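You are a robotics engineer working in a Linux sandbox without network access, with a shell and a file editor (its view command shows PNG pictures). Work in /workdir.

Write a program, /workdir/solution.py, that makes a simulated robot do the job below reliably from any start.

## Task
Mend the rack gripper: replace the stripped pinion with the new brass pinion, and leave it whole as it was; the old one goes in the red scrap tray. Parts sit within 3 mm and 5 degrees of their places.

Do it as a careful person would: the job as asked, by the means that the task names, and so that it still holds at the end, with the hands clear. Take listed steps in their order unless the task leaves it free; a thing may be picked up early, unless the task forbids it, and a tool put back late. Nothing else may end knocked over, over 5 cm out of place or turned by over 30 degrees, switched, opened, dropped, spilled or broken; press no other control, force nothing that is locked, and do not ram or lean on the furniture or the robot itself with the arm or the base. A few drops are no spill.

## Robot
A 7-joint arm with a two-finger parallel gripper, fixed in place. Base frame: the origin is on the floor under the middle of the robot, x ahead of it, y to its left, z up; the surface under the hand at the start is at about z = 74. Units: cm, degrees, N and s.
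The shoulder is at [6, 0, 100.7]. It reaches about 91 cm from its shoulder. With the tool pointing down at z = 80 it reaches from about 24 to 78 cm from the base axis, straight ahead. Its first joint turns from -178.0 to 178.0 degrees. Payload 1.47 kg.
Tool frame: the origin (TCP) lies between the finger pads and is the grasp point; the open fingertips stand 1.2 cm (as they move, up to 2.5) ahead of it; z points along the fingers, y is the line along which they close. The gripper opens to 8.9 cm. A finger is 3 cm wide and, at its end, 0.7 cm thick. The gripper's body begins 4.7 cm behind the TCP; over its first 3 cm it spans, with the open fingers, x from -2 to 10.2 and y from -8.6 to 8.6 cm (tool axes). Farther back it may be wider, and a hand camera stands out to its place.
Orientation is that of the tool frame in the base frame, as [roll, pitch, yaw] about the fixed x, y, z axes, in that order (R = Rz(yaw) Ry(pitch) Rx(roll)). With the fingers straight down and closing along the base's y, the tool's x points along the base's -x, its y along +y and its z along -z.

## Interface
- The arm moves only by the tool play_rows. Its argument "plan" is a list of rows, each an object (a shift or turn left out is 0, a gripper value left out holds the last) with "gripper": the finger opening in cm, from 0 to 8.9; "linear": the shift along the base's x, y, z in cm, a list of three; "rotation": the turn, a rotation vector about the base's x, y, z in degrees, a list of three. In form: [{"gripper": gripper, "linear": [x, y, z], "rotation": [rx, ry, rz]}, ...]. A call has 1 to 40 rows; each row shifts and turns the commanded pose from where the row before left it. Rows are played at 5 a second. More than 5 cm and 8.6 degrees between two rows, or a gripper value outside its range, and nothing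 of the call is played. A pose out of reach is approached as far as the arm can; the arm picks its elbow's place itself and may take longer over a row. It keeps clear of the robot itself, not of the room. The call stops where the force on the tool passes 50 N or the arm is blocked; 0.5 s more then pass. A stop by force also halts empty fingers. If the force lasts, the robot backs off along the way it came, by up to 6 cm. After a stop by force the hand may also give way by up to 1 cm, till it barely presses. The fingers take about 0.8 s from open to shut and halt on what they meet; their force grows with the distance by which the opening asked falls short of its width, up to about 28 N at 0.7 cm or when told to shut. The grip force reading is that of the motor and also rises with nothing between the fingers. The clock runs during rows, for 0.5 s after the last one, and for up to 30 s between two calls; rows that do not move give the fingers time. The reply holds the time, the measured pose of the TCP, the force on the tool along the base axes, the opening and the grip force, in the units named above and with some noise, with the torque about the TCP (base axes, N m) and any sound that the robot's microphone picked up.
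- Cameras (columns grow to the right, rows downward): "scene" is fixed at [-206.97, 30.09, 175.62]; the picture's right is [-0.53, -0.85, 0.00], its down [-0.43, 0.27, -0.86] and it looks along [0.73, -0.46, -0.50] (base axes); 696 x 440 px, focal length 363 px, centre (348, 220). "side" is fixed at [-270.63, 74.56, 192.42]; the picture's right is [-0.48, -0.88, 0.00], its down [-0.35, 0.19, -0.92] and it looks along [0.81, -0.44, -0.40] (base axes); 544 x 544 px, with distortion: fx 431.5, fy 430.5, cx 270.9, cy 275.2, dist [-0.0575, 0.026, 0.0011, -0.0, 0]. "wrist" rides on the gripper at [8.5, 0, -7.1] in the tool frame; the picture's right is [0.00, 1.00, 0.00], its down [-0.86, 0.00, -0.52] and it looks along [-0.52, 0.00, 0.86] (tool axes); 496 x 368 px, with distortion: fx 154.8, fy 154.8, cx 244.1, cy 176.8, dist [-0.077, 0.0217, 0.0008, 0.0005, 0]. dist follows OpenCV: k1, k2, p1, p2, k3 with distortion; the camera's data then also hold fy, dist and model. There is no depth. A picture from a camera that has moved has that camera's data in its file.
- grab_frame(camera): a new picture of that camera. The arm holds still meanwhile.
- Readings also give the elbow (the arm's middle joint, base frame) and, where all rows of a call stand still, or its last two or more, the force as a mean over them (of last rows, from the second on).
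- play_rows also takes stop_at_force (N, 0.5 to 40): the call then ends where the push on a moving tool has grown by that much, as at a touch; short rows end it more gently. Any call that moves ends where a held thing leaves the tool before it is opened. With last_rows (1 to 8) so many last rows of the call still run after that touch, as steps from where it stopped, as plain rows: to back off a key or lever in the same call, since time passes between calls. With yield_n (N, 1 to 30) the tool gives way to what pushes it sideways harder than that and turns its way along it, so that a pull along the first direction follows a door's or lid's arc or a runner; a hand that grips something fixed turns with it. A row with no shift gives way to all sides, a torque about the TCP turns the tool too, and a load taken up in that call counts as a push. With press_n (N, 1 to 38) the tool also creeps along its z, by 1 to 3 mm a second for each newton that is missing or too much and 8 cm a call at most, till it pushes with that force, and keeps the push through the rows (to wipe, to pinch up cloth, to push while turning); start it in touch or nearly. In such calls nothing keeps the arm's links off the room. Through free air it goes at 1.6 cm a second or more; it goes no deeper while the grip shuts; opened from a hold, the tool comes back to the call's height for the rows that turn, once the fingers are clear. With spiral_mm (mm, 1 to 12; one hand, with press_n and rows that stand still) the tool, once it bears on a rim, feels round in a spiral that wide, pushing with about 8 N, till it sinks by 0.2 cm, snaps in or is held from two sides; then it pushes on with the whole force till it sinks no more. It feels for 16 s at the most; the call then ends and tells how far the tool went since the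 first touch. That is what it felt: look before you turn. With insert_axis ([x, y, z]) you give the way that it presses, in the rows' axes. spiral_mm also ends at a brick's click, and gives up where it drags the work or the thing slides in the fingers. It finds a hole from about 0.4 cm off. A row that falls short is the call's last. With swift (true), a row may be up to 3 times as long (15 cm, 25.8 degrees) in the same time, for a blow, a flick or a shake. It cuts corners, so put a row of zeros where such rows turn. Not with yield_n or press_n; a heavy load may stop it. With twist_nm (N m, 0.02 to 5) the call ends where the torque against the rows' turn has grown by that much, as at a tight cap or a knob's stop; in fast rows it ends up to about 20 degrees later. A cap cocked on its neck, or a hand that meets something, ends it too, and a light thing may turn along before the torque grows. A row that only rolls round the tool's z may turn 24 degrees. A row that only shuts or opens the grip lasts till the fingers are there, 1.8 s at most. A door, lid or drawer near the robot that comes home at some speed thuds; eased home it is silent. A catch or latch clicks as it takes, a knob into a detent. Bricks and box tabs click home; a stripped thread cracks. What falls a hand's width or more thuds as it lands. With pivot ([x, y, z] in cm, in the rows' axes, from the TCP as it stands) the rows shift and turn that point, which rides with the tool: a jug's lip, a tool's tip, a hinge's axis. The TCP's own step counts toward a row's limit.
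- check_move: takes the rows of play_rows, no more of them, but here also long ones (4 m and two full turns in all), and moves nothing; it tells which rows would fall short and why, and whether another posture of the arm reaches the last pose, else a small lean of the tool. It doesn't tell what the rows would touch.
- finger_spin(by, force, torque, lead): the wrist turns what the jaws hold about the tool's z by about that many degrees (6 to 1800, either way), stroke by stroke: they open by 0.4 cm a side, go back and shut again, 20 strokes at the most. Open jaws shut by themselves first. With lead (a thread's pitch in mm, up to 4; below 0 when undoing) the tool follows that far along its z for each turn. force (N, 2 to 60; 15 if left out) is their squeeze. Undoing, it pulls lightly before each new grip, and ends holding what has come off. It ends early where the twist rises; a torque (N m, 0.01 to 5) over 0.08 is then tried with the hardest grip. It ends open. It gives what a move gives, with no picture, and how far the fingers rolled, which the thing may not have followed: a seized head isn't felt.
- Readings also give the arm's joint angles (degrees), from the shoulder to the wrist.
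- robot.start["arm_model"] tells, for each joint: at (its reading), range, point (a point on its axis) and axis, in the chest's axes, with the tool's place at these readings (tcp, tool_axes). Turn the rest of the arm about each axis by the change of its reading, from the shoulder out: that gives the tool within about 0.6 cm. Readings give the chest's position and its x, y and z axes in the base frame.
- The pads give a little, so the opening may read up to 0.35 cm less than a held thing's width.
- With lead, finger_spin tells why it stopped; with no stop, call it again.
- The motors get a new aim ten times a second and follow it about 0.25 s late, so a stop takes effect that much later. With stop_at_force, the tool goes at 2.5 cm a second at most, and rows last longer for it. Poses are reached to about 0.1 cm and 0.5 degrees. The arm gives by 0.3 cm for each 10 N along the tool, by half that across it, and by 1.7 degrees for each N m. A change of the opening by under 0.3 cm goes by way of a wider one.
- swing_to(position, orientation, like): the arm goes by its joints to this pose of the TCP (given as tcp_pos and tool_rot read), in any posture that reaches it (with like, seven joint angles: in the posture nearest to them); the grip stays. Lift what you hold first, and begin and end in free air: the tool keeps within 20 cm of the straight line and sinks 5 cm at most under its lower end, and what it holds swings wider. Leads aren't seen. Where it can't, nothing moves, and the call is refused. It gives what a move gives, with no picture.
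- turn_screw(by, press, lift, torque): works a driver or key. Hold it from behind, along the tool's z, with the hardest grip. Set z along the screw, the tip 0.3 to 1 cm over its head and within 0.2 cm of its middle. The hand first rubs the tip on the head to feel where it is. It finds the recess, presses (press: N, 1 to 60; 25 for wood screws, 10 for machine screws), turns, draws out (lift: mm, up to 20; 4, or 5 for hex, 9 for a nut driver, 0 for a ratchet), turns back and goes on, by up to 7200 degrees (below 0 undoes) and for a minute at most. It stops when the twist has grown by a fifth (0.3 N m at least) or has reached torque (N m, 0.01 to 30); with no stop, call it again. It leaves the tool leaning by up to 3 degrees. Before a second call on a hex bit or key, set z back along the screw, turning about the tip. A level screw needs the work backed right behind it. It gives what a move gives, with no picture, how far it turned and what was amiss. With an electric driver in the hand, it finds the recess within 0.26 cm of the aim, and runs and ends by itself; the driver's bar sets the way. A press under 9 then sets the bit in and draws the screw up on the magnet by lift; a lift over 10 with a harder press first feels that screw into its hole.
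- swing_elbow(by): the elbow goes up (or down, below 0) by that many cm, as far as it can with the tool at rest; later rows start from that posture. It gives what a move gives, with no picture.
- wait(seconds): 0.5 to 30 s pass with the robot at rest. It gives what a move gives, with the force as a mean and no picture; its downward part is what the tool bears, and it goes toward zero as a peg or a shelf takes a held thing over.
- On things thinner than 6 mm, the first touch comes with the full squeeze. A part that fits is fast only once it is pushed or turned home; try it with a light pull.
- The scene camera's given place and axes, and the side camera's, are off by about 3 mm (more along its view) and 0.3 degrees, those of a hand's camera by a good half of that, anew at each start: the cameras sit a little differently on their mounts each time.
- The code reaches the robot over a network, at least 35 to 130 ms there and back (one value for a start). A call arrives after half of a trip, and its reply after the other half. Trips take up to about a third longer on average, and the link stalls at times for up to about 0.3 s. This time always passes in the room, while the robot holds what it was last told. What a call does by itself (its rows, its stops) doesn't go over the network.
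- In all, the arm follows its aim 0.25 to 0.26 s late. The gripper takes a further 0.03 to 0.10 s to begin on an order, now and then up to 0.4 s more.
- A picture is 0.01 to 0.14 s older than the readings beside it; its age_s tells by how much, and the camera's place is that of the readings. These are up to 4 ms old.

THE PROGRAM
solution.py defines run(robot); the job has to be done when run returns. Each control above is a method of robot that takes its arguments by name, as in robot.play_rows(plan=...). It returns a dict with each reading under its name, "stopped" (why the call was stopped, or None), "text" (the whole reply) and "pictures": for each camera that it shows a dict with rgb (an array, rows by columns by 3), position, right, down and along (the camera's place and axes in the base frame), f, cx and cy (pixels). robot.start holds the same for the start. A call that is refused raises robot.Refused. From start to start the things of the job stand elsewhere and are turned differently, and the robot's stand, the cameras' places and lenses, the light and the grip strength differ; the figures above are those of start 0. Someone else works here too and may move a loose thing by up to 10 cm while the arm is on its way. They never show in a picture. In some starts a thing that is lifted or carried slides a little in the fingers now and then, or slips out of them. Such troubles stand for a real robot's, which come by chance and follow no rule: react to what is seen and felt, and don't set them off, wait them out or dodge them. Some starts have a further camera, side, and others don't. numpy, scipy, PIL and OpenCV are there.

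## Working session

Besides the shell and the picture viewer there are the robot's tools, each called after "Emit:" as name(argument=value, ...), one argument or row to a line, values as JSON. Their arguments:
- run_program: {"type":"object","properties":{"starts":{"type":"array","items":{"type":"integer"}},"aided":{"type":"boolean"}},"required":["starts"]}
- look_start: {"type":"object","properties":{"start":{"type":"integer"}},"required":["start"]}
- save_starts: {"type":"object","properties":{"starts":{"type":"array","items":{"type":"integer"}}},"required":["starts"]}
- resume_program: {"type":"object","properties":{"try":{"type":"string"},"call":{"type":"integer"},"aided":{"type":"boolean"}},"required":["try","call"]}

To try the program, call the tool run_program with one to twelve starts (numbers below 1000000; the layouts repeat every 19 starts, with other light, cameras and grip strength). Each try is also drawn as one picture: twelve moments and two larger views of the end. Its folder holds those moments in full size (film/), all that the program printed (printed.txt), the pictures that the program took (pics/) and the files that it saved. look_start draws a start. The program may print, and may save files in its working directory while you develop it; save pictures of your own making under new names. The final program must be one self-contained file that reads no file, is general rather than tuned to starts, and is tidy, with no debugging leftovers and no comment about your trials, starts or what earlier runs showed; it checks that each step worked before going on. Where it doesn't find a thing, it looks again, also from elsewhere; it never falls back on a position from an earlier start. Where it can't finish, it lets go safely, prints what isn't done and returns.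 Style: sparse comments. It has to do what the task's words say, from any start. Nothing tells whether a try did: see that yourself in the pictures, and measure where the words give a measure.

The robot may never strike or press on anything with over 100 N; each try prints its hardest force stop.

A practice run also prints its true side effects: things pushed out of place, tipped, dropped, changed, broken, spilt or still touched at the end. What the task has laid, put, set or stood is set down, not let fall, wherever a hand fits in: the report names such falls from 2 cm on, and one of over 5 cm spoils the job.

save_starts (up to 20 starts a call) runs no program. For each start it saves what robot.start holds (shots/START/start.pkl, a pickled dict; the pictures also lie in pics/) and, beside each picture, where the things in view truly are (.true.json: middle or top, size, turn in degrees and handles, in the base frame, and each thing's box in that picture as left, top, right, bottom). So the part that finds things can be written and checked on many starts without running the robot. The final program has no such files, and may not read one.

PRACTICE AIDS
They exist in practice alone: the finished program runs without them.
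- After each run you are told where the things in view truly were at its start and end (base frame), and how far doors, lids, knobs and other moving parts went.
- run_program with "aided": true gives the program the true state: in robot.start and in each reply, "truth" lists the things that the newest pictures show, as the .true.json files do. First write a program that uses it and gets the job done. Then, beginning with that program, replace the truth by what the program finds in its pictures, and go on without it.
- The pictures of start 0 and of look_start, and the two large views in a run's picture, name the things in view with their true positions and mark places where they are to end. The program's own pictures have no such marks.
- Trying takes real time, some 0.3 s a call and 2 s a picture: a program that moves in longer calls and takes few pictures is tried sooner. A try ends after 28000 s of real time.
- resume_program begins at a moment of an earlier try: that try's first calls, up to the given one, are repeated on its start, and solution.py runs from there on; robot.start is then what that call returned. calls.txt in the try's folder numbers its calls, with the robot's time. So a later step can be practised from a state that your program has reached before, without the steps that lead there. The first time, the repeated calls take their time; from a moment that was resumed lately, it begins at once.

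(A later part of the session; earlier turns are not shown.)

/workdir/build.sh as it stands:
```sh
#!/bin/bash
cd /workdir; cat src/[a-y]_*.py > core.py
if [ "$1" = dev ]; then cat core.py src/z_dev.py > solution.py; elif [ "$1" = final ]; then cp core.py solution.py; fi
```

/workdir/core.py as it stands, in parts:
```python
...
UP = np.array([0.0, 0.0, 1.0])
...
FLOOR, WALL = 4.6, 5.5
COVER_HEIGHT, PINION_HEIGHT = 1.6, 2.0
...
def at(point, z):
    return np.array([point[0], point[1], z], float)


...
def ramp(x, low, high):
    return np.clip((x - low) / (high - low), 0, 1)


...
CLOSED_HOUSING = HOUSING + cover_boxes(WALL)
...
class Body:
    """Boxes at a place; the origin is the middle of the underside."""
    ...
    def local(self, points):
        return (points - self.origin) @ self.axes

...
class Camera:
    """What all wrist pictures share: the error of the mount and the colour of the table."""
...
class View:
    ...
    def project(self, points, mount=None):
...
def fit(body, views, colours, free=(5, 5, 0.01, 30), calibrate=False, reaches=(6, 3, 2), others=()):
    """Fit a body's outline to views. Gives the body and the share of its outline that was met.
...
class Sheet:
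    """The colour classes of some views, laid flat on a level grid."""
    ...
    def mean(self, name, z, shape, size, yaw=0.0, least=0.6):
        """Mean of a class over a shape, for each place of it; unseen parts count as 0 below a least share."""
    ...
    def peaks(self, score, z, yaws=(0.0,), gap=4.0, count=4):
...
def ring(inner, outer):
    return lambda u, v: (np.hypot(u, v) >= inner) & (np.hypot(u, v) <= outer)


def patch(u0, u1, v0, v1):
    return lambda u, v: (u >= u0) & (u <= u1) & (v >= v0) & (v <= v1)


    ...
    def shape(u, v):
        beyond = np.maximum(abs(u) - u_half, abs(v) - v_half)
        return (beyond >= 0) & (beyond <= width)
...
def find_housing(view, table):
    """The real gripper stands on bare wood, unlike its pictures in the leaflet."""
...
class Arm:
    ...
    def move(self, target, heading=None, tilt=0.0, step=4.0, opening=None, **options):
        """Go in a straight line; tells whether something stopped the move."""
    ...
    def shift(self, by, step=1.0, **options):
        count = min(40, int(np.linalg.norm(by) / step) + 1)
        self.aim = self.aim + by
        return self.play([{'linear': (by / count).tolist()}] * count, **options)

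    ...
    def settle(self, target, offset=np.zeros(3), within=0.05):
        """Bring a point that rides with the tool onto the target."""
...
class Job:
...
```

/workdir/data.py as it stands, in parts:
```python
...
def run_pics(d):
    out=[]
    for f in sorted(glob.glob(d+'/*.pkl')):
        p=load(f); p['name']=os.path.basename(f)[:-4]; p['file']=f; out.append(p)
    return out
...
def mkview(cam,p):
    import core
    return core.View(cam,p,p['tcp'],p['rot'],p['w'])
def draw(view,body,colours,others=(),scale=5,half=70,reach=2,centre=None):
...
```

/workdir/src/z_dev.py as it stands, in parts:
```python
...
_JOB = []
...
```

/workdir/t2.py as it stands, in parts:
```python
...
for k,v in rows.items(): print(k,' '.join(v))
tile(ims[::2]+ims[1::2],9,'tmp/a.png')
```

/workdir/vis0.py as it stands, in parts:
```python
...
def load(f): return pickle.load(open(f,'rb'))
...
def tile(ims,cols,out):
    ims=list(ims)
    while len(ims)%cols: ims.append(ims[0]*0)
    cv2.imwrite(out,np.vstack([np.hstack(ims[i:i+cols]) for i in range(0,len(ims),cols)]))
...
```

```bash
cd /workdir; cut -c1-260 runs/012_start29/log.txt; echo; cut -c1-240 runs/012_start34/log.txt | head -12; wc -l solution.py
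```

```text
   PIC 0 start []
1 survey>find_gripper>go>move 1  t 0.9 at [-6.0, 42.65, 107.93] [179.9, 0.0, 180.0] F [0.5, 0.3, 0.0] w 8.88 J [104, -7, 2, 106, 0, 81, -74]   
2 survey>find_gripper>swing 0  t 3.9 at [9.98, 51.89, 108.04] [-179.9, -20.0, 155.6] F [-0.4, -0.1, 1.2] w 8.88 J [68, 4, 10, 97, 20, 76, -82]   
   PIC 1 survey-find_gripper []
4 survey>find_gripper>swing 0  t 7.1 at [32.99, 49.93, 105.91] [-179.8, -20.2, 135.4] F [0.2, 0.3, -0.8] w 8.88 J [53, 14, 1, 86, 20, 77, -86]   
   PIC 2 survey-find_gripper []
6 survey>overview>view_from>go>move 4  t 10.8 at [17.1, 50.55, 104.26] [179.9, -19.6, 153.1] F [0.8, 0.2, 1.0] w 8.88 J [60, 5, 10, 101, 20, 72, -89]   
   PIC 3 survey-overview-view_from []
8 survey>overview>view_from>go>move 8  t 13.1 at [43.95, 34.97, 104.11] [179.7, -19.7, 118.4] F [0.1, 0.6, 0.6] w 8.88 J [40, 4, -6, 102, 21, 73, -90]   
   PIC 4 survey-overview-view_from []
10 survey>measure_housing>go>move 21  t 21.7 at [28.61, 54.35, 87.29] [179.5, 0.2, -45.0] F [-0.6, 0.1, -0.3] w 8.88 J [70, 28, -4, 95, 3, 58, 111]   
   PIC 5 survey-measure_housing []
12 survey>measure_housing>go>move 2  t 22.9 at [24.52, 58.44, 87.43] [179.6, 0.1, -44.8] F [0.0, 0.3, 0.0] w 8.88 J [74, 33, -3, 87, 2, 60, 116]   
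   PIC 6 survey-measure_housing []
14 survey>measure_housing>go>move 12  t 26.1 at [27.24, 50.08, 88.17] [179.7, -24.7, 45.5] F [0.4, 0.2, -0.1] w 8.88 J [66, 9, 2, 129, -28, 21, 47]   
   PIC 7 survey-measure_housing []
16 survey>measure_housing>go>move 12  t 29.5 at [35.66, 47.29, 87.29] [179.9, 0.3, 135.0] F [0.2, -0.1, -0.1] w 8.88 J [43, 23, 17, 104, -8, 54, -72]   
   PIC 8 survey-measure_housing []
18 survey>measure_housing>go>move 2  t 30.7 at [30.84, 52.46, 86.92] [179.9, 0.4, 135.0] F [0.2, -0.2, 0.6] w 8.88 J [50, 28, 18, 98, -10, 56, -64]   
   PIC 9 survey-measure_housing []
20 take_cover_off>travel>go>move 1  t 33.4 at [30.17, 53.13, 86.81] [179.9, 0.2, 135.0] F [0.2, -0.3, -0.2] w 6.69 J [50, 28, 18, 97, -11, 56, -63]   
21 take_cover_off>lower>move 9 {'stop_at_force': 5} t 35.9 at [30.08, 52.91, 82.44] [180.0, 0.3, 135.1] F [0.2, 1.0, -0.4] w 6.69 J [51, 32, 18, 99, -12, 51, -62]   
22 take_cover_off>settle>shift 1  t 36.7 at [30.13, 53.01, 82.09] [179.9, 0.2, 135.0] F [0.5, -0.3, -0.6] w 6.69 J [51, 32, 18, 99, -12, 50, -62]   
23 take_cover_off>grip 1  t 38.4 at [30.14, 53.01, 82.1] [-180.0, 0.3, 135.0] F [1.3, 0.4, 0.3] w 5.3 J [51, 32, 18, 99, -12, 50, -62]   
   PIC 10 take_cover_off [('gear cover', [-0.18, 0.04, 1.8], -45.0, 0), ('stripped pinion', [-0.18, 0.04, 2.5], -45.0, 0)]
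25 take_cover_off>shift 9 {'stop_at_force': 25} t 41.0 at [30.23, 53.0, 83.18] [-180.0, 0.3, 135.0] F [0.6, -0.2, -0.7] w 5.3 J [50, 31, 18, 99, -12, 52, -62]  pop 
26 take_cover_off>travel>go>move 3  t 42.4 at [30.2, 53.08, 88.35] [-179.9, 0.3, 135.0] F [0.4, 0.4, -1.2] w 5.3 J [50, 28, 19, 96, -10, 59, -63]   
27 take_cover_off>travel>go>move 6  t 44.2 at [45.03, 51.48, 88.63] [-180.0, 0.2, 135.1] F [-0.5, 0.8, 1.4] w 5.3 J [42, 40, 16, 75, -12, 67, -76]   
28 take_cover_off>set_down>lower>move 22 {'stop_at_force': 5} t 49.2 at [45.12, 51.42, 77.76] [180.0, 0.3, 135.0] F [0.2, -0.5, -0.1] w 5.3 J [43, 48, 13, 80, -12, 54, -75]   
29 take_cover_off>set_down>shift 13 {'stop_at_force': 4} t 52.0 at [45.06, 51.47, 76.59] [180.0, 0.3, 135.0] F [0.0, 0.9, 0.5] w 5.3 J [43, 49, 13, 80, -13, 53, -75] stopped in row 11: the force on the tool changed by as much as was ask  
30 take_cover_off>set_down>release 1  t 53.5 at [45.07, 51.47, 76.59] [180.0, 0.3, 135.0] F [0.6, 0.6, 0.4] w 6.73 J [43, 49, 13, 80, -13, 53, -75]   
31 take_cover_off>set_down>go>move 4  t 54.9 at [44.96, 51.55, 81.01] [179.9, -0.2, 135.1] F [-0.3, -0.1, 1.2] w 6.73 J [43, 45, 14, 79, -12, 57, -76]   
32 scrap_old_pinion>travel>go>move 3  t 56.1 at [45.06, 51.48, 86.89] [179.8, -0.1, 135.1] F [-0.3, 0.8, -0.2] w 6.73 J [42, 41, 15, 76, -11, 64, -76]   
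33 scrap_old_pinion>travel>go>move 4  t 57.5 at [30.4, 52.79, 86.98] [179.7, 0.1, 135.3] F [0.7, -0.6, -0.3] w 2.85 J [49, 28, 20, 98, -11, 56, -63]   
34 scrap_old_pinion>lower>move 9 {'stop_at_force': 5} t 60.0 at [30.09, 52.96, 82.47] [179.8, -0.1, 135.4] F [-0.3, -0.3, 0.4] w 2.85 J [49, 32, 19, 100, -13, 50, -62]   
35 scrap_old_pinion>settle>shift 1  t 60.8 at [30.17, 52.98, 82.14] [179.8, -0.1, 135.4] F [-0.5, -0.4, 1.7] w 2.77 J [49, 32, 19, 100, -13, 50, -62]   
36 scrap_old_pinion>grip 1  t 62.0 at [30.17, 52.97, 82.13] [179.8, -0.1, 135.4] F [-0.5, 0.0, 0.3] w 1.49 J [49, 32, 19, 100, -13, 50, -62]   
37 scrap_old_pinion>shift 9 {'stop_at_force': 20} t 64.4 at [30.09, 52.98, 84.57] [179.8, -0.1, 135.4] F [-0.6, -0.7, -0.4] w 1.49 J [49, 30, 20, 99, -12, 53, -62]   
38 scrap_old_pinion>travel>go>move 2  t 65.5 at [30.19, 52.9, 88.3] [179.8, -0.1, 135.3] F [0.3, 0.6, -0.3] w 1.49 J [48, 27, 20, 97, -11, 58, -63]   
39 scrap_old_pinion>travel>go>move 8  t 67.8 at [13.77, 63.42, 88.29] [179.6, -0.1, 150.4] F [1.5, 0.1, -0.4] w 1.49 J [67, 39, 23, 78, -16, 65, -59]   
40 scrap_old_pinion>lower>move 14 {'stop_at_force': 5} t 71.2 at [13.7, 63.47, 81.48] [179.7, -0.2, 150.4] F [0.7, 0.1, 0.0] w 1.49 J [67, 44, 22, 82, -18, 57, -57]   
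   PIC 11 scrap_old_pinion [('stripped pinion', [-0.13, -0.02, 2.58], -30.0, 0)]
42 scrap_old_pinion>set_down>lower>move 6 {'stop_at_force': 5} t 73.6 at [13.76, 63.5, 78.86] [179.7, -0.2, 150.4] F [-0.5, -0.1, 0.2] w 1.49 J [67, 47, 22, 82, -19, 54, -57]   
43 scrap_old_pinion>set_down>shift 13 {'stop_at_force': 4} t 76.3 at [13.81, 63.53, 77.96] [179.7, -0.2, 150.4] F [0.3, -0.8, 0.7] w 1.49 J [67, 48, 21, 82, -19, 54, -57] stopped in row 10: the force on the tool changed by as much as was ask  
44 scrap_old_pinion>set_down>release 1  t 77.3 at [13.8, 63.53, 77.95] [179.7, -0.2, 150.4] F [-0.2, -0.3, 0.6] w 2.8 J [67, 48, 21, 82, -19, 54, -57]   
45 scrap_old_pinion>set_down>go>move 4  t 78.7 at [13.8, 63.4, 82.51] [-179.9, 0.2, 150.4] F [0.5, -0.4, -0.6] w 2.8 J [67, 44, 22, 81, -18, 59, -57]   
46 fit_brass>pick_brass>spot_pinion>view_over>travel>go>move 3  t 80.0 at [13.86, 63.41, 87.1] [-179.8, 0.2, 150.4] F [0.2, 0.9, -0.6] w 2.8 J [66, 41, 24, 78, -17, 65, -58]   
47 fit_brass>pick_brass>spot_pinion>view_over>travel>go>move 9  t 82.5 at [24.17, 31.98, 87.03] [-179.8, 0.0, 120.6] F [-0.3, -0.1, -0.3] w 2.8 J [42, -12, 18, 146, 5, 45, -64]   
   PIC 12 fit_brass-pick_brass-spot_pinion-view_over []
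49 fit_brass>pick_brass>travel>go>move 2  t 83.8 at [20.88, 36.93, 86.93] [-179.6, 0.1, 122.2] F [0.0, 0.1, -0.9] w 2.8 J [45, -6, 23, 140, 3, 46, -57]   
50 fit_brass>pick_brass>lower>move 15 {'stop_at_force': 5} t 87.4 at [20.99, 37.06, 79.51] [-179.7, 0.0, 122.1] F [0.1, 0.5, 0.4] w 2.8 J [45, 6, 23, 143, -4, 32, -51]   
   PIC 13 fit_brass-pick_brass [('brass pinion', [-0.19, 0.03, 4.51], -58.0, 0)]
52 fit_brass>pick_brass>lower>move 4 {'stop_at_force': 5} t 89.0 at [21.03, 36.87, 77.91] [-179.7, 0.0, 122.1] F [0.8, 0.4, 0.3] w 2.8 J [45, 8, 22, 144, -6, 29, -50]   
53 fit_brass>pick_brass>settle>shift 1  t 89.9 at [21.13, 37.06, 77.62] [-179.7, 0.0, 122.2] F [0.1, 0.4, -0.2] w 2.8 J [45, 9, 22, 143, -7, 29, -49]   
54 fit_brass>pick_brass>settle>shift 1  t 90.7 at [21.08, 36.96, 77.52] [-179.7, 0.0, 122.1] F [0.4, -0.3, 0.7] w 2.8 J [45, 9, 22, 144, -7, 28, -49]   
55 fit_brass>pick_brass>grip 1  t 92.1 at [21.08, 36.95, 77.51] [-179.7, 0.0, 122.1] F [0.3, -0.4, 0.6] w 1.47 J [45, 9, 22, 144, -7, 28, -49]   
56 fit_brass>travel>go>move 4  t 93.5 at [21.1, 36.96, 85.17] [-179.7, 0.0, 122.1] F [-0.1, 0.2, -0.8] w 1.47 J [44, -3, 24, 141, 2, 42, -56]   
57 fit_brass>travel>go>move 8  t 95.8 at [30.13, 52.86, 85.06] [179.8, 0.1, 136.8] F [-0.1, 0.8, 0.2] w 1.47 J [49, 29, 20, 99, -12, 54, -64]   
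58 fit_brass>lower>move 1 {'stop_at_force': 5} t 96.7 at [30.15, 52.79, 84.6] [179.9, 0.1, 136.7] F [-0.3, 0.6, 0.2] w 1.47 J [49, 30, 19, 99, -12, 53, -64]   
   PIC 14 fit_brass [('brass pinion', [-0.03, 0.04, 2.5], -43.0, 0)]
60 fit_brass>settle>shift 1  t 97.7 at [30.14, 52.96, 84.59] [179.8, 0.1, 136.7] F [0.4, -0.2, -0.6] w 1.47 J [49, 30, 19, 99, -12, 53, -63]   
61 fit_brass>settle>shift 1  t 98.5 at [30.15, 52.94, 84.46] [179.9, 0.1, 136.7] F [0.1, 0.3, -0.2] w 1.47 J [49, 30, 19, 99, -12, 53, -63]   
62 fit_brass>shift 28 {'stop_at_force': 8} t 103.5 at [30.17, 52.97, 82.74] [179.8, 0.1, 136.7] F [1.8, -0.5, -1.0] w 1.47 J [49, 32, 19, 99, -13, 51, -63] stopped in row 22: the force on the tool changed by as much as was ask  
63 fit_brass>shift 1  t 104.4 at [30.15, 52.99, 83.07] [179.8, 0.2, 136.7] F [1.8, -1.4, -0.8] w 1.47 J [49, 32, 19, 99, -13, 51, -63]   
64 fit_brass>move 1  t 105.2 at [30.16, 52.99, 83.07] [-179.6, 0.1, 143.3] F [2.7, -2.6, 0.6] w 1.47 J [48, 32, 20, 98, -14, 52, -69]   
65 fit_brass>shift 14 {'stop_at_force': 8} t 107.2 at [30.17, 53.0, 82.8] [-179.7, 0.1, 143.5] F [1.2, -2.7, 0.9] w 1.47 J [48, 32, 20, 99, -14, 52, -69] stopped in row 7: the force on the tool changed by as much as was aske  
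66 fit_brass>shift 1  t 108.1 at [30.16, 53.0, 83.04] [-179.7, 0.2, 143.5] F [2.3, -1.5, -0.9] w 1.47 J [48, 32, 21, 98, -14, 52, -69]   
67 fit_brass>move 1  t 108.9 at [30.11, 53.0, 83.11] [179.8, 0.1, 150.7] F [1.6, -2.6, -1.5] w 1.47 J [47, 32, 22, 99, -15, 52, -76]   
68 fit_brass>shift 14 {'stop_at_force': 8} t 111.2 at [30.15, 52.97, 82.9] [179.8, 0.1, 150.7] F [2.1, -2.8, -0.7] w 1.52 J [47, 32, 22, 99, -15, 52, -76] stopped in row 8: the force on the tool changed by as much as was aske  
69 fit_brass>shift 1  t 112.0 at [30.12, 52.97, 83.09] [179.8, 0.1, 150.7] F [1.9, -1.9, -1.1] w 1.52 J [47, 32, 22, 99, -15, 52, -76]   
70 fit_brass>move 1  t 112.8 at [30.14, 52.98, 83.14] [-179.7, -0.2, 157.6] F [3.1, -1.3, -0.6] w 1.52 J [46, 32, 24, 98, -15, 53, -82]   
71 fit_brass>shift 14 {'stop_at_force': 8} t 115.0 at [30.16, 52.95, 82.91] [-179.8, -0.3, 157.7] F [1.6, -2.3, 0.5] w 1.46 J [45, 33, 24, 99, -16, 52, -82] stopped in row 8: the force on the tool changed by as much as was aske  
72 fit_brass>shift 1  t 115.8 at [30.15, 52.95, 83.02] [-179.7, -0.2, 157.6] F [2.0, -1.6, -1.8] w 1.46 J [45, 32, 24, 99, -16, 52, -82]   
73 fit_brass>move 1  t 116.7 at [30.1, 52.97, 83.12] [179.9, 0.2, 164.8] F [0.4, -1.6, 0.0] w 1.46 J [44, 32, 25, 99, -17, 52, -88]   
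74 fit_brass>shift 14 {'stop_at_force': 8} t 119.0 at [30.14, 52.94, 82.77] [179.9, 0.2, 164.7] F [-0.4, -1.6, 0.2] w 1.46 J [44, 33, 25, 99, -17, 52, -88] stopped in row 9: the force on the tool changed by as much as was aske  
75 fit_brass>shift 1  t 119.8 at [30.14, 52.95, 82.8] [-179.9, 0.2, 164.6] F [0.6, -2.7, -1.1] w 1.46 J [44, 33, 25, 99, -17, 52, -88]   
76 fit_brass>move 1  t 120.7 at [30.15, 52.97, 82.94] [-179.6, -0.2, 171.7] F [2.0, -3.7, -1.3] w 1.46 J [43, 33, 26, 98, -18, 53, -95]   
77 fit_brass>shift 14 {'stop_at_force': 8} t 122.9 at [30.14, 52.95, 82.8] [-179.8, -0.2, 171.7] F [0.4, -3.0, -0.5] w 1.46 J [43, 33, 26, 99, -18, 52, -95] stopped in row 8: the force on the tool changed by as much as was aske  

   PIC 0 start []
1 survey>find_gripper>swing 0  t 4.0 at [48.32, 6.95, 105.91] [-179.6, -19.9, 84.2] F [0.4, 0.0, 0.0] w 8.89 J [3, -12, -3, 117, 20, 75, -90]   
   PIC 1 survey-find_gripper []
3 survey>find_gripper>swing 0  t 8.4 at [55.94, -14.35, 108.0] [-179.8, -20.0, 53.7] F [0.2, -0.5, -0.3] w 8.89 J [-24, 4, 0, 97, 20, 76, -83]   
   PIC 2 survey-find_gripper []
5 survey>find_gripper>swing 0  t 11.8 at [48.25, 7.56, 105.99] [180.0, -20.1, 84.8] F [-0.2, -0.3, 0.2] w 8.89 J [3, -12, -3, 117, 20, 74, -90]   
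   PIC 3 survey-find_gripper []
7 survey>find_gripper>swing 0  t 17.0 at [38.58, -40.41, 107.98] [-180.0, -20.0, 18.9] F [-0.3, 0.1, -0.1] w 8.89 J [-52, 3, -7, 97, 21, 76, -83]   
   PIC 4 survey-find_gripper []
9 survey>find_gripper>swing 0  t 21.7 at [55.26, 16.57, 108.01] [179.9, -20.0, 88.6] F [-0.2, 0.2, -0.4] w 8.89 J [-1, 4, 11, 97, 20, 76, -82]   
   PIC 5 survey-find_gripper []
11 survey>find_gripper>swing 0  t 27.3 at [9.44, -51.88, 107.96] [179.8, -20.0, -16.3] F [-0.5, 1.0, -0.3] w 8.89 J [-93, 3, -2, 97, 20, 76, -83]   
1023 solution.py
```

```bash
cd /workdir; cat > sheet.py <<'E'
import sys,glob,os
from data import *
d=sys.argv[1]; idx=[int(x) for x in sys.argv[2].split(',')] if len(sys.argv)>2 and sys.argv[2]!='-' else None
fs=sorted(glob.glob(d+'/*.pkl'),key=lambda f:int(os.path.basename(f).split('_')[0])); fs=[fs[i] for i in idx] if idx else fs
sc=float(sys.argv[3]) if len(sys.argv)>3 else 1; ims=[]
for f in fs:
    im=load(f)['rgb'][:300,:,::-1].copy()
    if sc>=2: im=im[60:280,124:364]
    im=cv2.resize(im,None,fx=sc,fy=sc,interpolation=cv2.INTER_CUBIC); cv2.putText(im,os.path.basename(f)[:40],(4,im.shape[0]-6),0,0.5,(0,255,0),1); ims.append(im)
tile(ims,min(len(ims),max(1,1600//ims[0].shape[1])),'tmp/a.png')
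E
python3 sheet.py runs/012_start34 0,1,2,3,4,5,6,7,8
```

```text
(no output)
```

View /workdir/tmp/a.png

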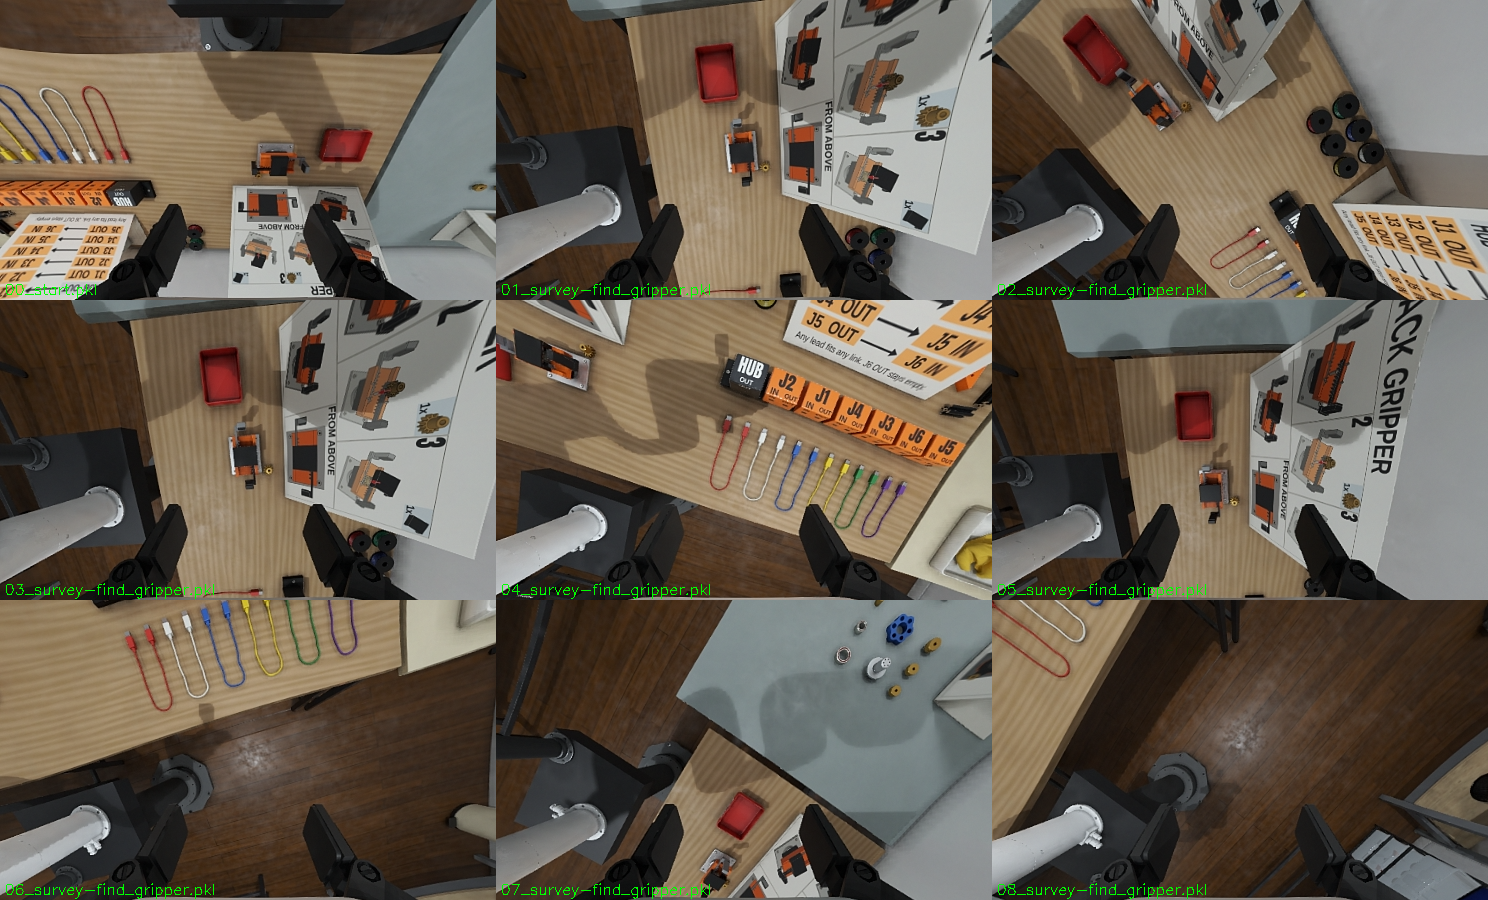

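```bash
cd /workdir; grep -h "^INS" runs/011_start*/printed.txt | cut -c1-230; python3 - <<'E'
from data import *
from core import *
np.set_printoptions(precision=2,suppress=True,linewidth=220)
ps=run_pics('runs/012_start34'); cam=Camera(); vs=[mkview(cam,p) for p in ps[:6]]
print(cam.wood)
bs=[]
for v in vs:
    b=find_housing(v,74); print(b and (b.origin,b.yaw)); bs.append(b)
    print('   ',fit(Body(CLOSED_HOUSING,[48.8,11,74],-90),[v],('orange','dark'),reaches=(4,3,2))[1])
ims=[draw(v,Body(CLOSED_HOUSING,[48.8,11,74],-90),('orange','dark'),scale=6,half=40) for v in (vs[0],vs[1],vs[3])]
for v in (vs[0],vs[1],vs[3]):
    c=v.project(np.array([48.8,11,79])).astype(int); m=np.dstack([v.maps['dark'],v.maps['wood'],v.maps['orange']])[c[1]-40:c[1]+40,c[0]-40:c[0]+40]
    ims.append(cv2.resize((m*255).astype(np.uint8),None,fx=6,fy=6,interpolation=0))
tile(ims,3,'tmp/a.png')
E
```

```text
INS t 81.3 aim [37.29 45.79 81.9 ] at [37.3, 45.81, 81.95] [179.8, 0.0, 135.0] F [3.6, 0.7, 1.0] w 1.49 28.0 J [82.5, 29.8, -30.0, 106.9, 19.3, 48.2, -92.2]   
INS t 78.2 aim [30.37 52.81 81.9 ] at [30.38, 52.84, 83.49] [-179.8, 0.1, 135.1] F [-0.8, -1.4, 1.0] w 1.51 27.6 J [81.0, 31.1, -18.5, 98.7, 11.9, 52.3, -77.4] stopped in row 17: the force on the tool changed by as much as was ask
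INS t 74.8 aim [30.24 52.93 81.9 ] at [30.27, 52.9, 82.04] [-179.8, 0.0, 135.1] F [-0.3, 0.0, 1.7] w 1.49 28.0 J [71.2, 31.2, -6.9, 99.4, 4.8, 49.8, -72.9]   
INS t 78.6 aim [33.69 49.41 81.9 ] at [33.74, 49.37, 82.0] [179.8, 0.1, 134.8] F [1.2, 0.3, 1.2] w 1.46 28.2 J [79.8, 30.0, -21.6, 104.0, 14.0, 48.4, -83.2]   
INS t 80.8 aim [40.87 49.38 81.9 ] at [40.97, 49.29, 82.04] [-179.8, 0.2, 135.1] F [0.6, -4.6, 3.4] w 1.47 28.1 J [78.3, 39.1, -29.6, 92.0, 22.1, 55.1, -93.7]   
INS t 84.4 aim [26.69 49.43 81.9 ] at [26.74, 49.39, 82.16] [179.8, 0.1, 135.0] F [-1.7, -2.8, 6.5] w 1.51 28.0 J [68.5, 23.0, -1.3, 112.1, 0.5, 44.8, -68.0]   
INS t 83.7 aim [26.71 49.39 81.9 ] at [26.81, 49.5, 82.72] [-180.0, 0.2, 134.8] F [-0.6, -0.5, 1.3] w 0.04 22.2 J [86.3, 24.2, -20.6, 111.2, 11.2, 46.7, -75.2] stopped in row 24: the force on the tool changed by as much as was ask
INS t 86.3 aim [30.25 60.   81.9 ] at [30.27, 60.01, 82.16] [-180.0, -0.1, 135.0] F [-1.0, -2.0, 4.2] w 1.49 27.8 J [83.4, 45.7, -22.0, 78.0, 18.2, 59.8, -76.8]   
INS t 86.3 aim [37.33 52.91 81.9 ] at [37.33, 52.94, 83.5] [-180.0, 0.1, 134.7] F [1.0, -0.5, 0.2] w 1.46 27.7 J [65.4, 36.0, -7.6, 89.0, 5.3, 55.4, -78.5] stopped in row 16: the force on the tool changed by as much as was asked; 
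[0.15 0.26]
(array([48.6, 11. , 74. ]), 90.31797717272711)
    0.9036144578313253
None
    0.6766917293233082
(array([48.67, 11.25, 74.  ]), 89.05730303080703)
    0.7417218543046358
None
    0.6148148148148148
None
    0.8777777777777778
None
    0.4453125
```

View /workdir/tmp/a.png

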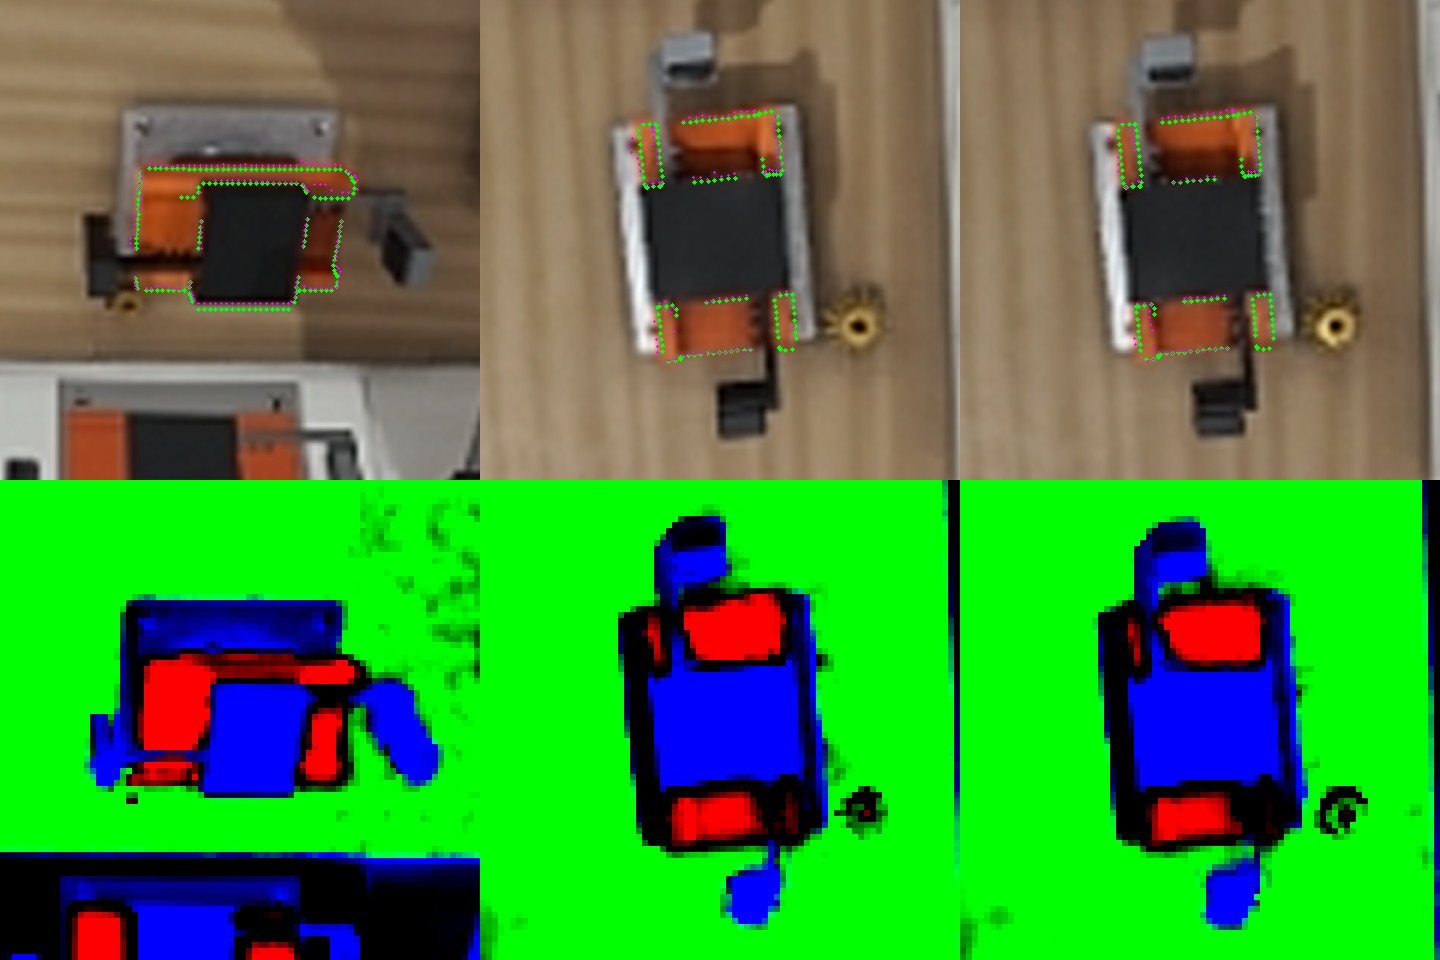

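```bash
cd /workdir; python3 - <<'E'
from data import *
from core import *
np.set_printoptions(precision=2,suppress=True,linewidth=220)
ps=run_pics('runs/012_start34'); cam=Camera(); vs=[mkview(cam,p) for p in ps[:6]]
table=74
for view in (vs[1],vs[3],vs[5]):
    sheet = Sheet([view], view.eye, 40, 0.5)
    wood = sheet.mean('wood', table, ring(9, 13), 13)
    def parts(yaw):
        ends = [sheet.mean('orange', table + 5, patch(a, a + 2, -2.6, 2.6), 6, yaw) for a in (-4.5, 2.5)]
        cover = sheet.mean('dark', table + WALL + COVER_HEIGHT, patch(-2, 2, -2.4, 2.4), 4, yaw, 0.9)
        return ends[0],ends[1],cover,wood
    def score(yaw):
        a,b,c,w=parts(yaw); return np.sqrt(a*b)*c*ramp(w,.1,.6)
    for value, place, yaw in sheet.peaks(score, table, range(0, 180, 10), gap=6, count=3):
        body, share = fit(Body(CLOSED_HOUSING, place, yaw), [view], ('orange', 'dark'), reaches=(4, 3, 2))
        print(round(value,2),place,yaw,body.origin,round(body.yaw),round(share,2))
    print()
E
```

```text
0.5 [48.78 11.05 74.  ] 70 [48.44 11.08 74.  ] 66 0.2
0.17 [62.78  9.05 74.  ] 70 [62.09  8.88 74.  ] 79 0.18
0.14 [63.28 31.55 74.  ] 70 [63.72 31.67 74.  ] 63 0.15

0.5 [48.67 11.06 74.  ] 70 [47.81 11.27 74.  ] 77 0.29
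0.17 [62.67  9.06 74.  ] 70 [62.57  9.22 74.  ] 66 0.15
0.15 [63.17 31.56 74.  ] 70 [63.12 31.47 74.  ] 68 0.14

0.14 [62.28  9.17 74.  ] 60 [62.33  9.31 74.  ] 61 0.22
0.13 [63.28 30.67 74.  ] 70 [63.15 30.44 74.  ] 78 0.28
0.1 [49.28 11.17 74.  ] 80 [48.56 11.05 74.  ] 91 0.46
```

```bash
cd /workdir; sed -n 55,66p runs/012_start29/calls.txt | cut -c1-200; cat > exp.sh <<'E'
#!/bin/bash
# usage: exp.sh file  -> solution.py = core + experiment (defines _exp(robot)) + dev harness
cd /workdir; ./build.sh; (cat core.py; echo; cat $1; cat src/z_dev.py | sed 's/j = _JOB\[0\]/j = _JOB[0] if _JOB else Job(spy)/') > solution.py
E
chmod +x exp.sh; cat > tmp/e1.py <<'E'
def run(robot):
    arm=Arm(robot); top=arm.position; h=arm.heading
    def tr(): return [(t['name'][:5],t.get('now'),t.get('yaw'),t['centre']) for t in robot.grab_frame(camera='wrist')['truth'] if 'jaw' in t['name'] or 'brass' in t['name']]
    print(tr())
    for dh,f in ((0,8),(0,14),(-2,14),(-4,14),(2,14)):
        arm.move(top,h+dh); arm.settle(top)
        arm.shift(-2.7*UP,step=0.1,stop_at_force=f); print(dh,f,arm.position,arm.reading['contact_force'],arm.reading['torque'],arm.reading['text'][:300] if dh==0 and f==8 else '',tr())
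        arm.move(at(arm.aim,top[2]),step=0.4)
E
./exp.sh tmp/e1.py
```

```text
55 92.1 s play_rows
56 93.5 s play_rows
57 95.8 s play_rows
58 96.7 s play_rows
59 96.8 s grab_frame
60 97.7 s play_rows
61 98.5 s play_rows
62 103.5 s play_rows
63 104.4 s play_rows
64 105.2 s play_rows
65 107.2 s play_rows
66 108.1 s play_rows
```

Emit:
resume_program(
  try="012_start29",
  call=61,
  aided=true,
)

```text
start 29: the program crashed; ended at 99 s after 0 calls; force stops 0; side effects: gr pinion is still touched; picture: runs/013_start29/film.png
truly, at the start (base frame, cm): brass pinion middle [21.1, 36.9, 75.0], turned -58.0 degrees; gear cover middle [30.3, 52.9, 80.3], turned -45.0 degrees; red scrap tray top [14.0, 63.5, 74.4], turned -45.0 degrees; red scrap tray middle [14.0, 63.5, 75.4], turned -45.0 degrees; grey gripper jaw middle [26.1, 56.1, 80.4], slid to 0.0 (shut 0.0, open 2.0)
truly, at the end (base frame, cm): brass pinion middle [30.2, 53.0, 81.8], turned -44.0 degrees; gear cover middle [45.2, 51.4, 74.8], turned -45.0 degrees; red scrap tray top [14.0, 63.5, 74.4], turned -45.0 degrees; grey gripper jaw middle [26.1, 56.1, 80.4], slid to 0.0 (shut 0.0, open 2.0); black gripper jaw middle [34.4, 49.7, 80.4], slid to 0.0 (shut 0.0, open 2.0); red scrap tray middle [14.0, 63.5, 75.4], turned -45.0 degrees; gripper leaflet middle [50.8, 75.2, 87.3], turned -52.0 degrees; red wire reel middle [73.0, 55.4, 75.2], turned 135.0 degrees
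truly, parts that move: grey gripper jaw slides from 0 (shut) to 20 (open) mm: 0 at the start, 0 to 0 on the way, 0 at the end; black gripper jaw slides from 0 (shut) to 20 (open) mm: 0 at the start, 0 to 0 on the way, 0 at the end
Traceback (most recent call last):
  File "solution.py", line 1026, in run
    spy = _Spy(robot); t0 = _time.process_time()
  File "solution.py", line 998, in __init__
    s.log = open('log.txt', 'w'); s.dump(robot.start, 'start')
                                  ~~~~~~^^^^^^^^^^^^^^^^^^^^^^
  File "solution.py", line 1004, in dump
    pic = dict(o['pictures']['wrist']); R = Rotation.from_euler('xyz', s.last['tool_rot'], degrees=True).as_matrix()
               ~~~~~~~~~~~~~^^^^^^^^^
KeyError: 'wrist'
```

```bash
cd /workdir; sed -i "s/s.log = open('log.txt', 'w'); s.dump(robot.start, 'start')/s.log = open('log.txt', 'w')\n        if 'wrist' in robot.start['pictures']: s.dump(robot.start, 'start')/" src/z_dev.py; ./exp.sh tmp/e1.py
```

```text
(no output)
```

Emit:
resume_program(
  try="012_start29",
  call=61,
  aided=true,
)

```text
start 29: the program ran to its end; ended at 146 s after 25 calls; force stops 0; side effects: gr pinion is still touched; picture: runs/014_start29/film.png
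truly, at the start (base frame, cm): brass pinion middle [21.1, 36.9, 75.0], turned -58.0 degrees; gear cover middle [30.3, 52.9, 80.3], turned -45.0 degrees; red scrap tray top [14.0, 63.5, 74.4], turned -45.0 degrees; red scrap tray middle [14.0, 63.5, 75.4], turned -45.0 degrees; grey gripper jaw middle [26.1, 56.1, 80.4], slid to 0.0 (shut 0.0, open 2.0)
truly, at the end (base frame, cm): brass pinion middle [30.3, 52.9, 82.0], turned -42.0 degrees; gear cover middle [45.2, 51.4, 74.8], turned -45.0 degrees; red scrap tray top [14.0, 63.5, 74.4], turned -45.0 degrees; grey gripper jaw middle [26.1, 56.0, 80.4], slid to 0.02 (shut 0.0, open 2.0); black gripper jaw middle [34.4, 49.7, 80.4], slid to -0.0 (shut 0.0, open 2.0); red scrap tray middle [14.0, 63.5, 75.4], turned -45.0 degrees; gripper leaflet middle [50.8, 75.2, 87.3], turned -52.0 degrees; red wire reel middle [73.0, 55.4, 75.2], turned 135.0 degrees
truly, parts that move: grey gripper jaw slides from 0 (shut) to 20 (open) mm: 0 at the start, 0 to 0.2 on the way, 0.2 at the end; black gripper jaw slides from 0 (shut) to 20 (open) mm: 0 at the start, 0 to 0 on the way, -0 at the end
[('brass', None, -44.0, [30.2, 53.0, 81.8]), ('grey ', 0.0, None, [26.1, 56.1, 80.4]), ('black', 0.0, None, [34.4, 49.7, 80.4])]
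0 8 [30.14 53.01 83.01] [-0.1, -0.2, -0.1] [-0.02, -0.02, 0.0] time_s: 105.2
tcp_pos: [30.14, 53.01, 83.01]
tool_rot: [-179.9, -0.1, 136.4]
contact_force: [-0.1, -0.2, -0.1]
torque: [-0.02, -0.02, 0.0]
gripper_width: 1.47
finger_force: 21.1
joint angles: [48.9, 31.7, 19.5, 98.9, -12.8, 51.7, -62.8]
elbow: [17.46, 15.63, 123.03]
joints allow a turn about the too [('brass', None, -44.0, [30.2, 52.9, 80.3]), ('grey ', 0.0, None, [26.1, 56.1, 80.4]), ('black', 0.0, None, [34.4, 49.7, 80.4])]
0 14 [30.08 53.07 82.71] [0.8, -0.7, 0.3] [-0.01, -0.02, -0.02]  [('brass', None, -43.0, [30.2, 52.9, 80.3]), ('grey ', 0.0, None, [26.1, 56.1, 80.4]), ('black', 0.0, None, [34.4, 49.7, 80.4])]
-2 14 [30.16 53.   81.98] [-2.0, 0.6, 5.3] [0.03, 0.02, 0.01]  [('brass', None, -46.0, [30.3, 52.9, 79.6]), ('grey ', 0.0, None, [26.1, 56.1, 80.4]), ('black', 0.0, None, [34.4, 49.7, 80.4])]
-4 14 [30.17 53.04 82.  ] [-0.3, -0.1, 3.8] [-0.02, 0.03, 0.02]  [('brass', None, -48.0, [30.3, 52.9, 79.6]), ('grey ', 0.0, None, [26.1, 56.1, 80.4]), ('black', 0.0, None, [34.4, 49.7, 80.4])]
2 14 [30.17 53.   82.  ] [-1.7, -1.8, 7.8] [-0.05, 0.09, 0.02]  [('brass', None, -42.0, [30.3, 52.9, 79.6]), ('grey ', 0.02, None, [26.1, 56.1, 80.4]), ('black', -0.0, None, [34.4, 49.7, 80.4])]
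calls 25 pics 6 cpu 0 t 145.9 housing None None seat None
```

```bash
cd /workdir; python3 - <<'E'
from data import *
from core import *
np.set_printoptions(precision=2,suppress=True,linewidth=220)
ps=run_pics('runs/012_start29'); cam=Camera(); vs=[mkview(cam,p) for p in ps]
print(ps[10]['mount'])
true=Body(CLOSED_HOUSING,[30.26,52.91,74],-45)
for sel in ([2,3,4,5,6,7,8,9],[5,6,7,8,9],[5,6,8,9]):
  for col in (('orange','dark'),('orange',),('dark',)):
    cam.mount=np.zeros(6)
    b,sh=fit(true,[vs[i] for i in sel],col,free=(1,1,.3,5),calibrate=True,reaches=(6,3,2,2))
    print(sel,col,true.local(b.origin),round(b.yaw+45,2),round(sh,2),cam.mount)
cam.mount=ps[10]['mount']
for i in range(2,11):
    print(i,ps[i]['age_s'],[ (true.local(fit(true,[vs[i]],c)[0].origin)) for c in (('orange',),('dark',))])
b=Body(CLOSED_HOUSING,[30.14,53,74.01],-44.8)
tile([draw(v,b,('orange','dark'),scale=4) for v in vs[5:11]],3,'tmp/a.png')
E
```

```text
[ 0.11 -0.01 -0.01 -0.1   0.07 -0.16]
[2, 3, 4, 5, 6, 7, 8, 9] ('orange', 'dark') [-0.15 -0.02  0.01] 0.17 0.8 [ 0.11 -0.01 -0.   -0.1   0.07 -0.16]
[2, 3, 4, 5, 6, 7, 8, 9] ('orange',) [-0.14 -0.02  0.08] 0.14 0.74 [ 0.1  -0.   -0.04 -0.11  0.11 -0.19]
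[2, 3, 4, 5, 6, 7, 8, 9] ('dark',) [-0.14 -0.03  0.  ] 0.1 0.92 [ 0.12 -0.02 -0.05 -0.13  0.03 -0.16]
[5, 6, 7, 8, 9] ('orange', 'dark') [-0.15 -0.02 -0.02] 0.21 0.85 [ 0.11 -0.03 -0.02 -0.16  0.08 -0.16]
[5, 6, 7, 8, 9] ('orange',) [-0.14 -0.02  0.05] 0.13 0.83 [ 0.09  0.01 -0.04 -0.09  0.11 -0.16]
[5, 6, 7, 8, 9] ('dark',) [-0.13 -0.02 -0.03] 0.12 0.93 [ 0.1   0.04 -0.07  0.08  0.12 -0.2 ]
[5, 6, 8, 9] ('orange', 'dark') [-0.15 -0.02 -0.  ] 0.2 0.83 [ 0.1  -0.02 -0.03 -0.14  0.1  -0.17]
[5, 6, 8, 9] ('orange',) [-0.14 -0.02  0.  ] 0.09 0.82 [ 0.1  -0.01 -0.01 -0.11  0.11 -0.19]
[5, 6, 8, 9] ('dark',) [-0.13 -0.02 -0.06] 0.11 0.91 [ 0.09  0.02 -0.02  0.07  0.14 -0.2 ]
2 0.037 [array([-0.15,  0.29, -0.  ]), array([-0.16,  0.18, -0.  ])]
3 0.03 [array([-0.03, -0.  , -0.  ]), array([-0.11,  0.02, -0.  ])]
4 0.044 [array([-0.19, -0.01, -0.  ]), array([-0.17, -0.02, -0.  ])]
5 0.047 [array([-0.12, -0.03,  0.  ]), array([-0.12, -0.03, -0.  ])]
6 0.051 [array([-0.15, -0.02,  0.  ]), array([-0.16, -0.03, -0.  ])]
7 0.024 [array([-0.13,  0.  ,  0.  ]), array([-0.13, -0.03, -0.  ])]
8 0.051 [array([-0.13, -0.01,  0.  ]), array([-0.11, -0.01, -0.  ])]
9 0.045 [array([-0.17, -0.04, -0.  ]), array([-0.14, -0.04, -0.  ])]
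10 0.029 [array([-0.08,  0.02,  0.  ]), array([-0.03,  0.  ,  0.  ])]
```

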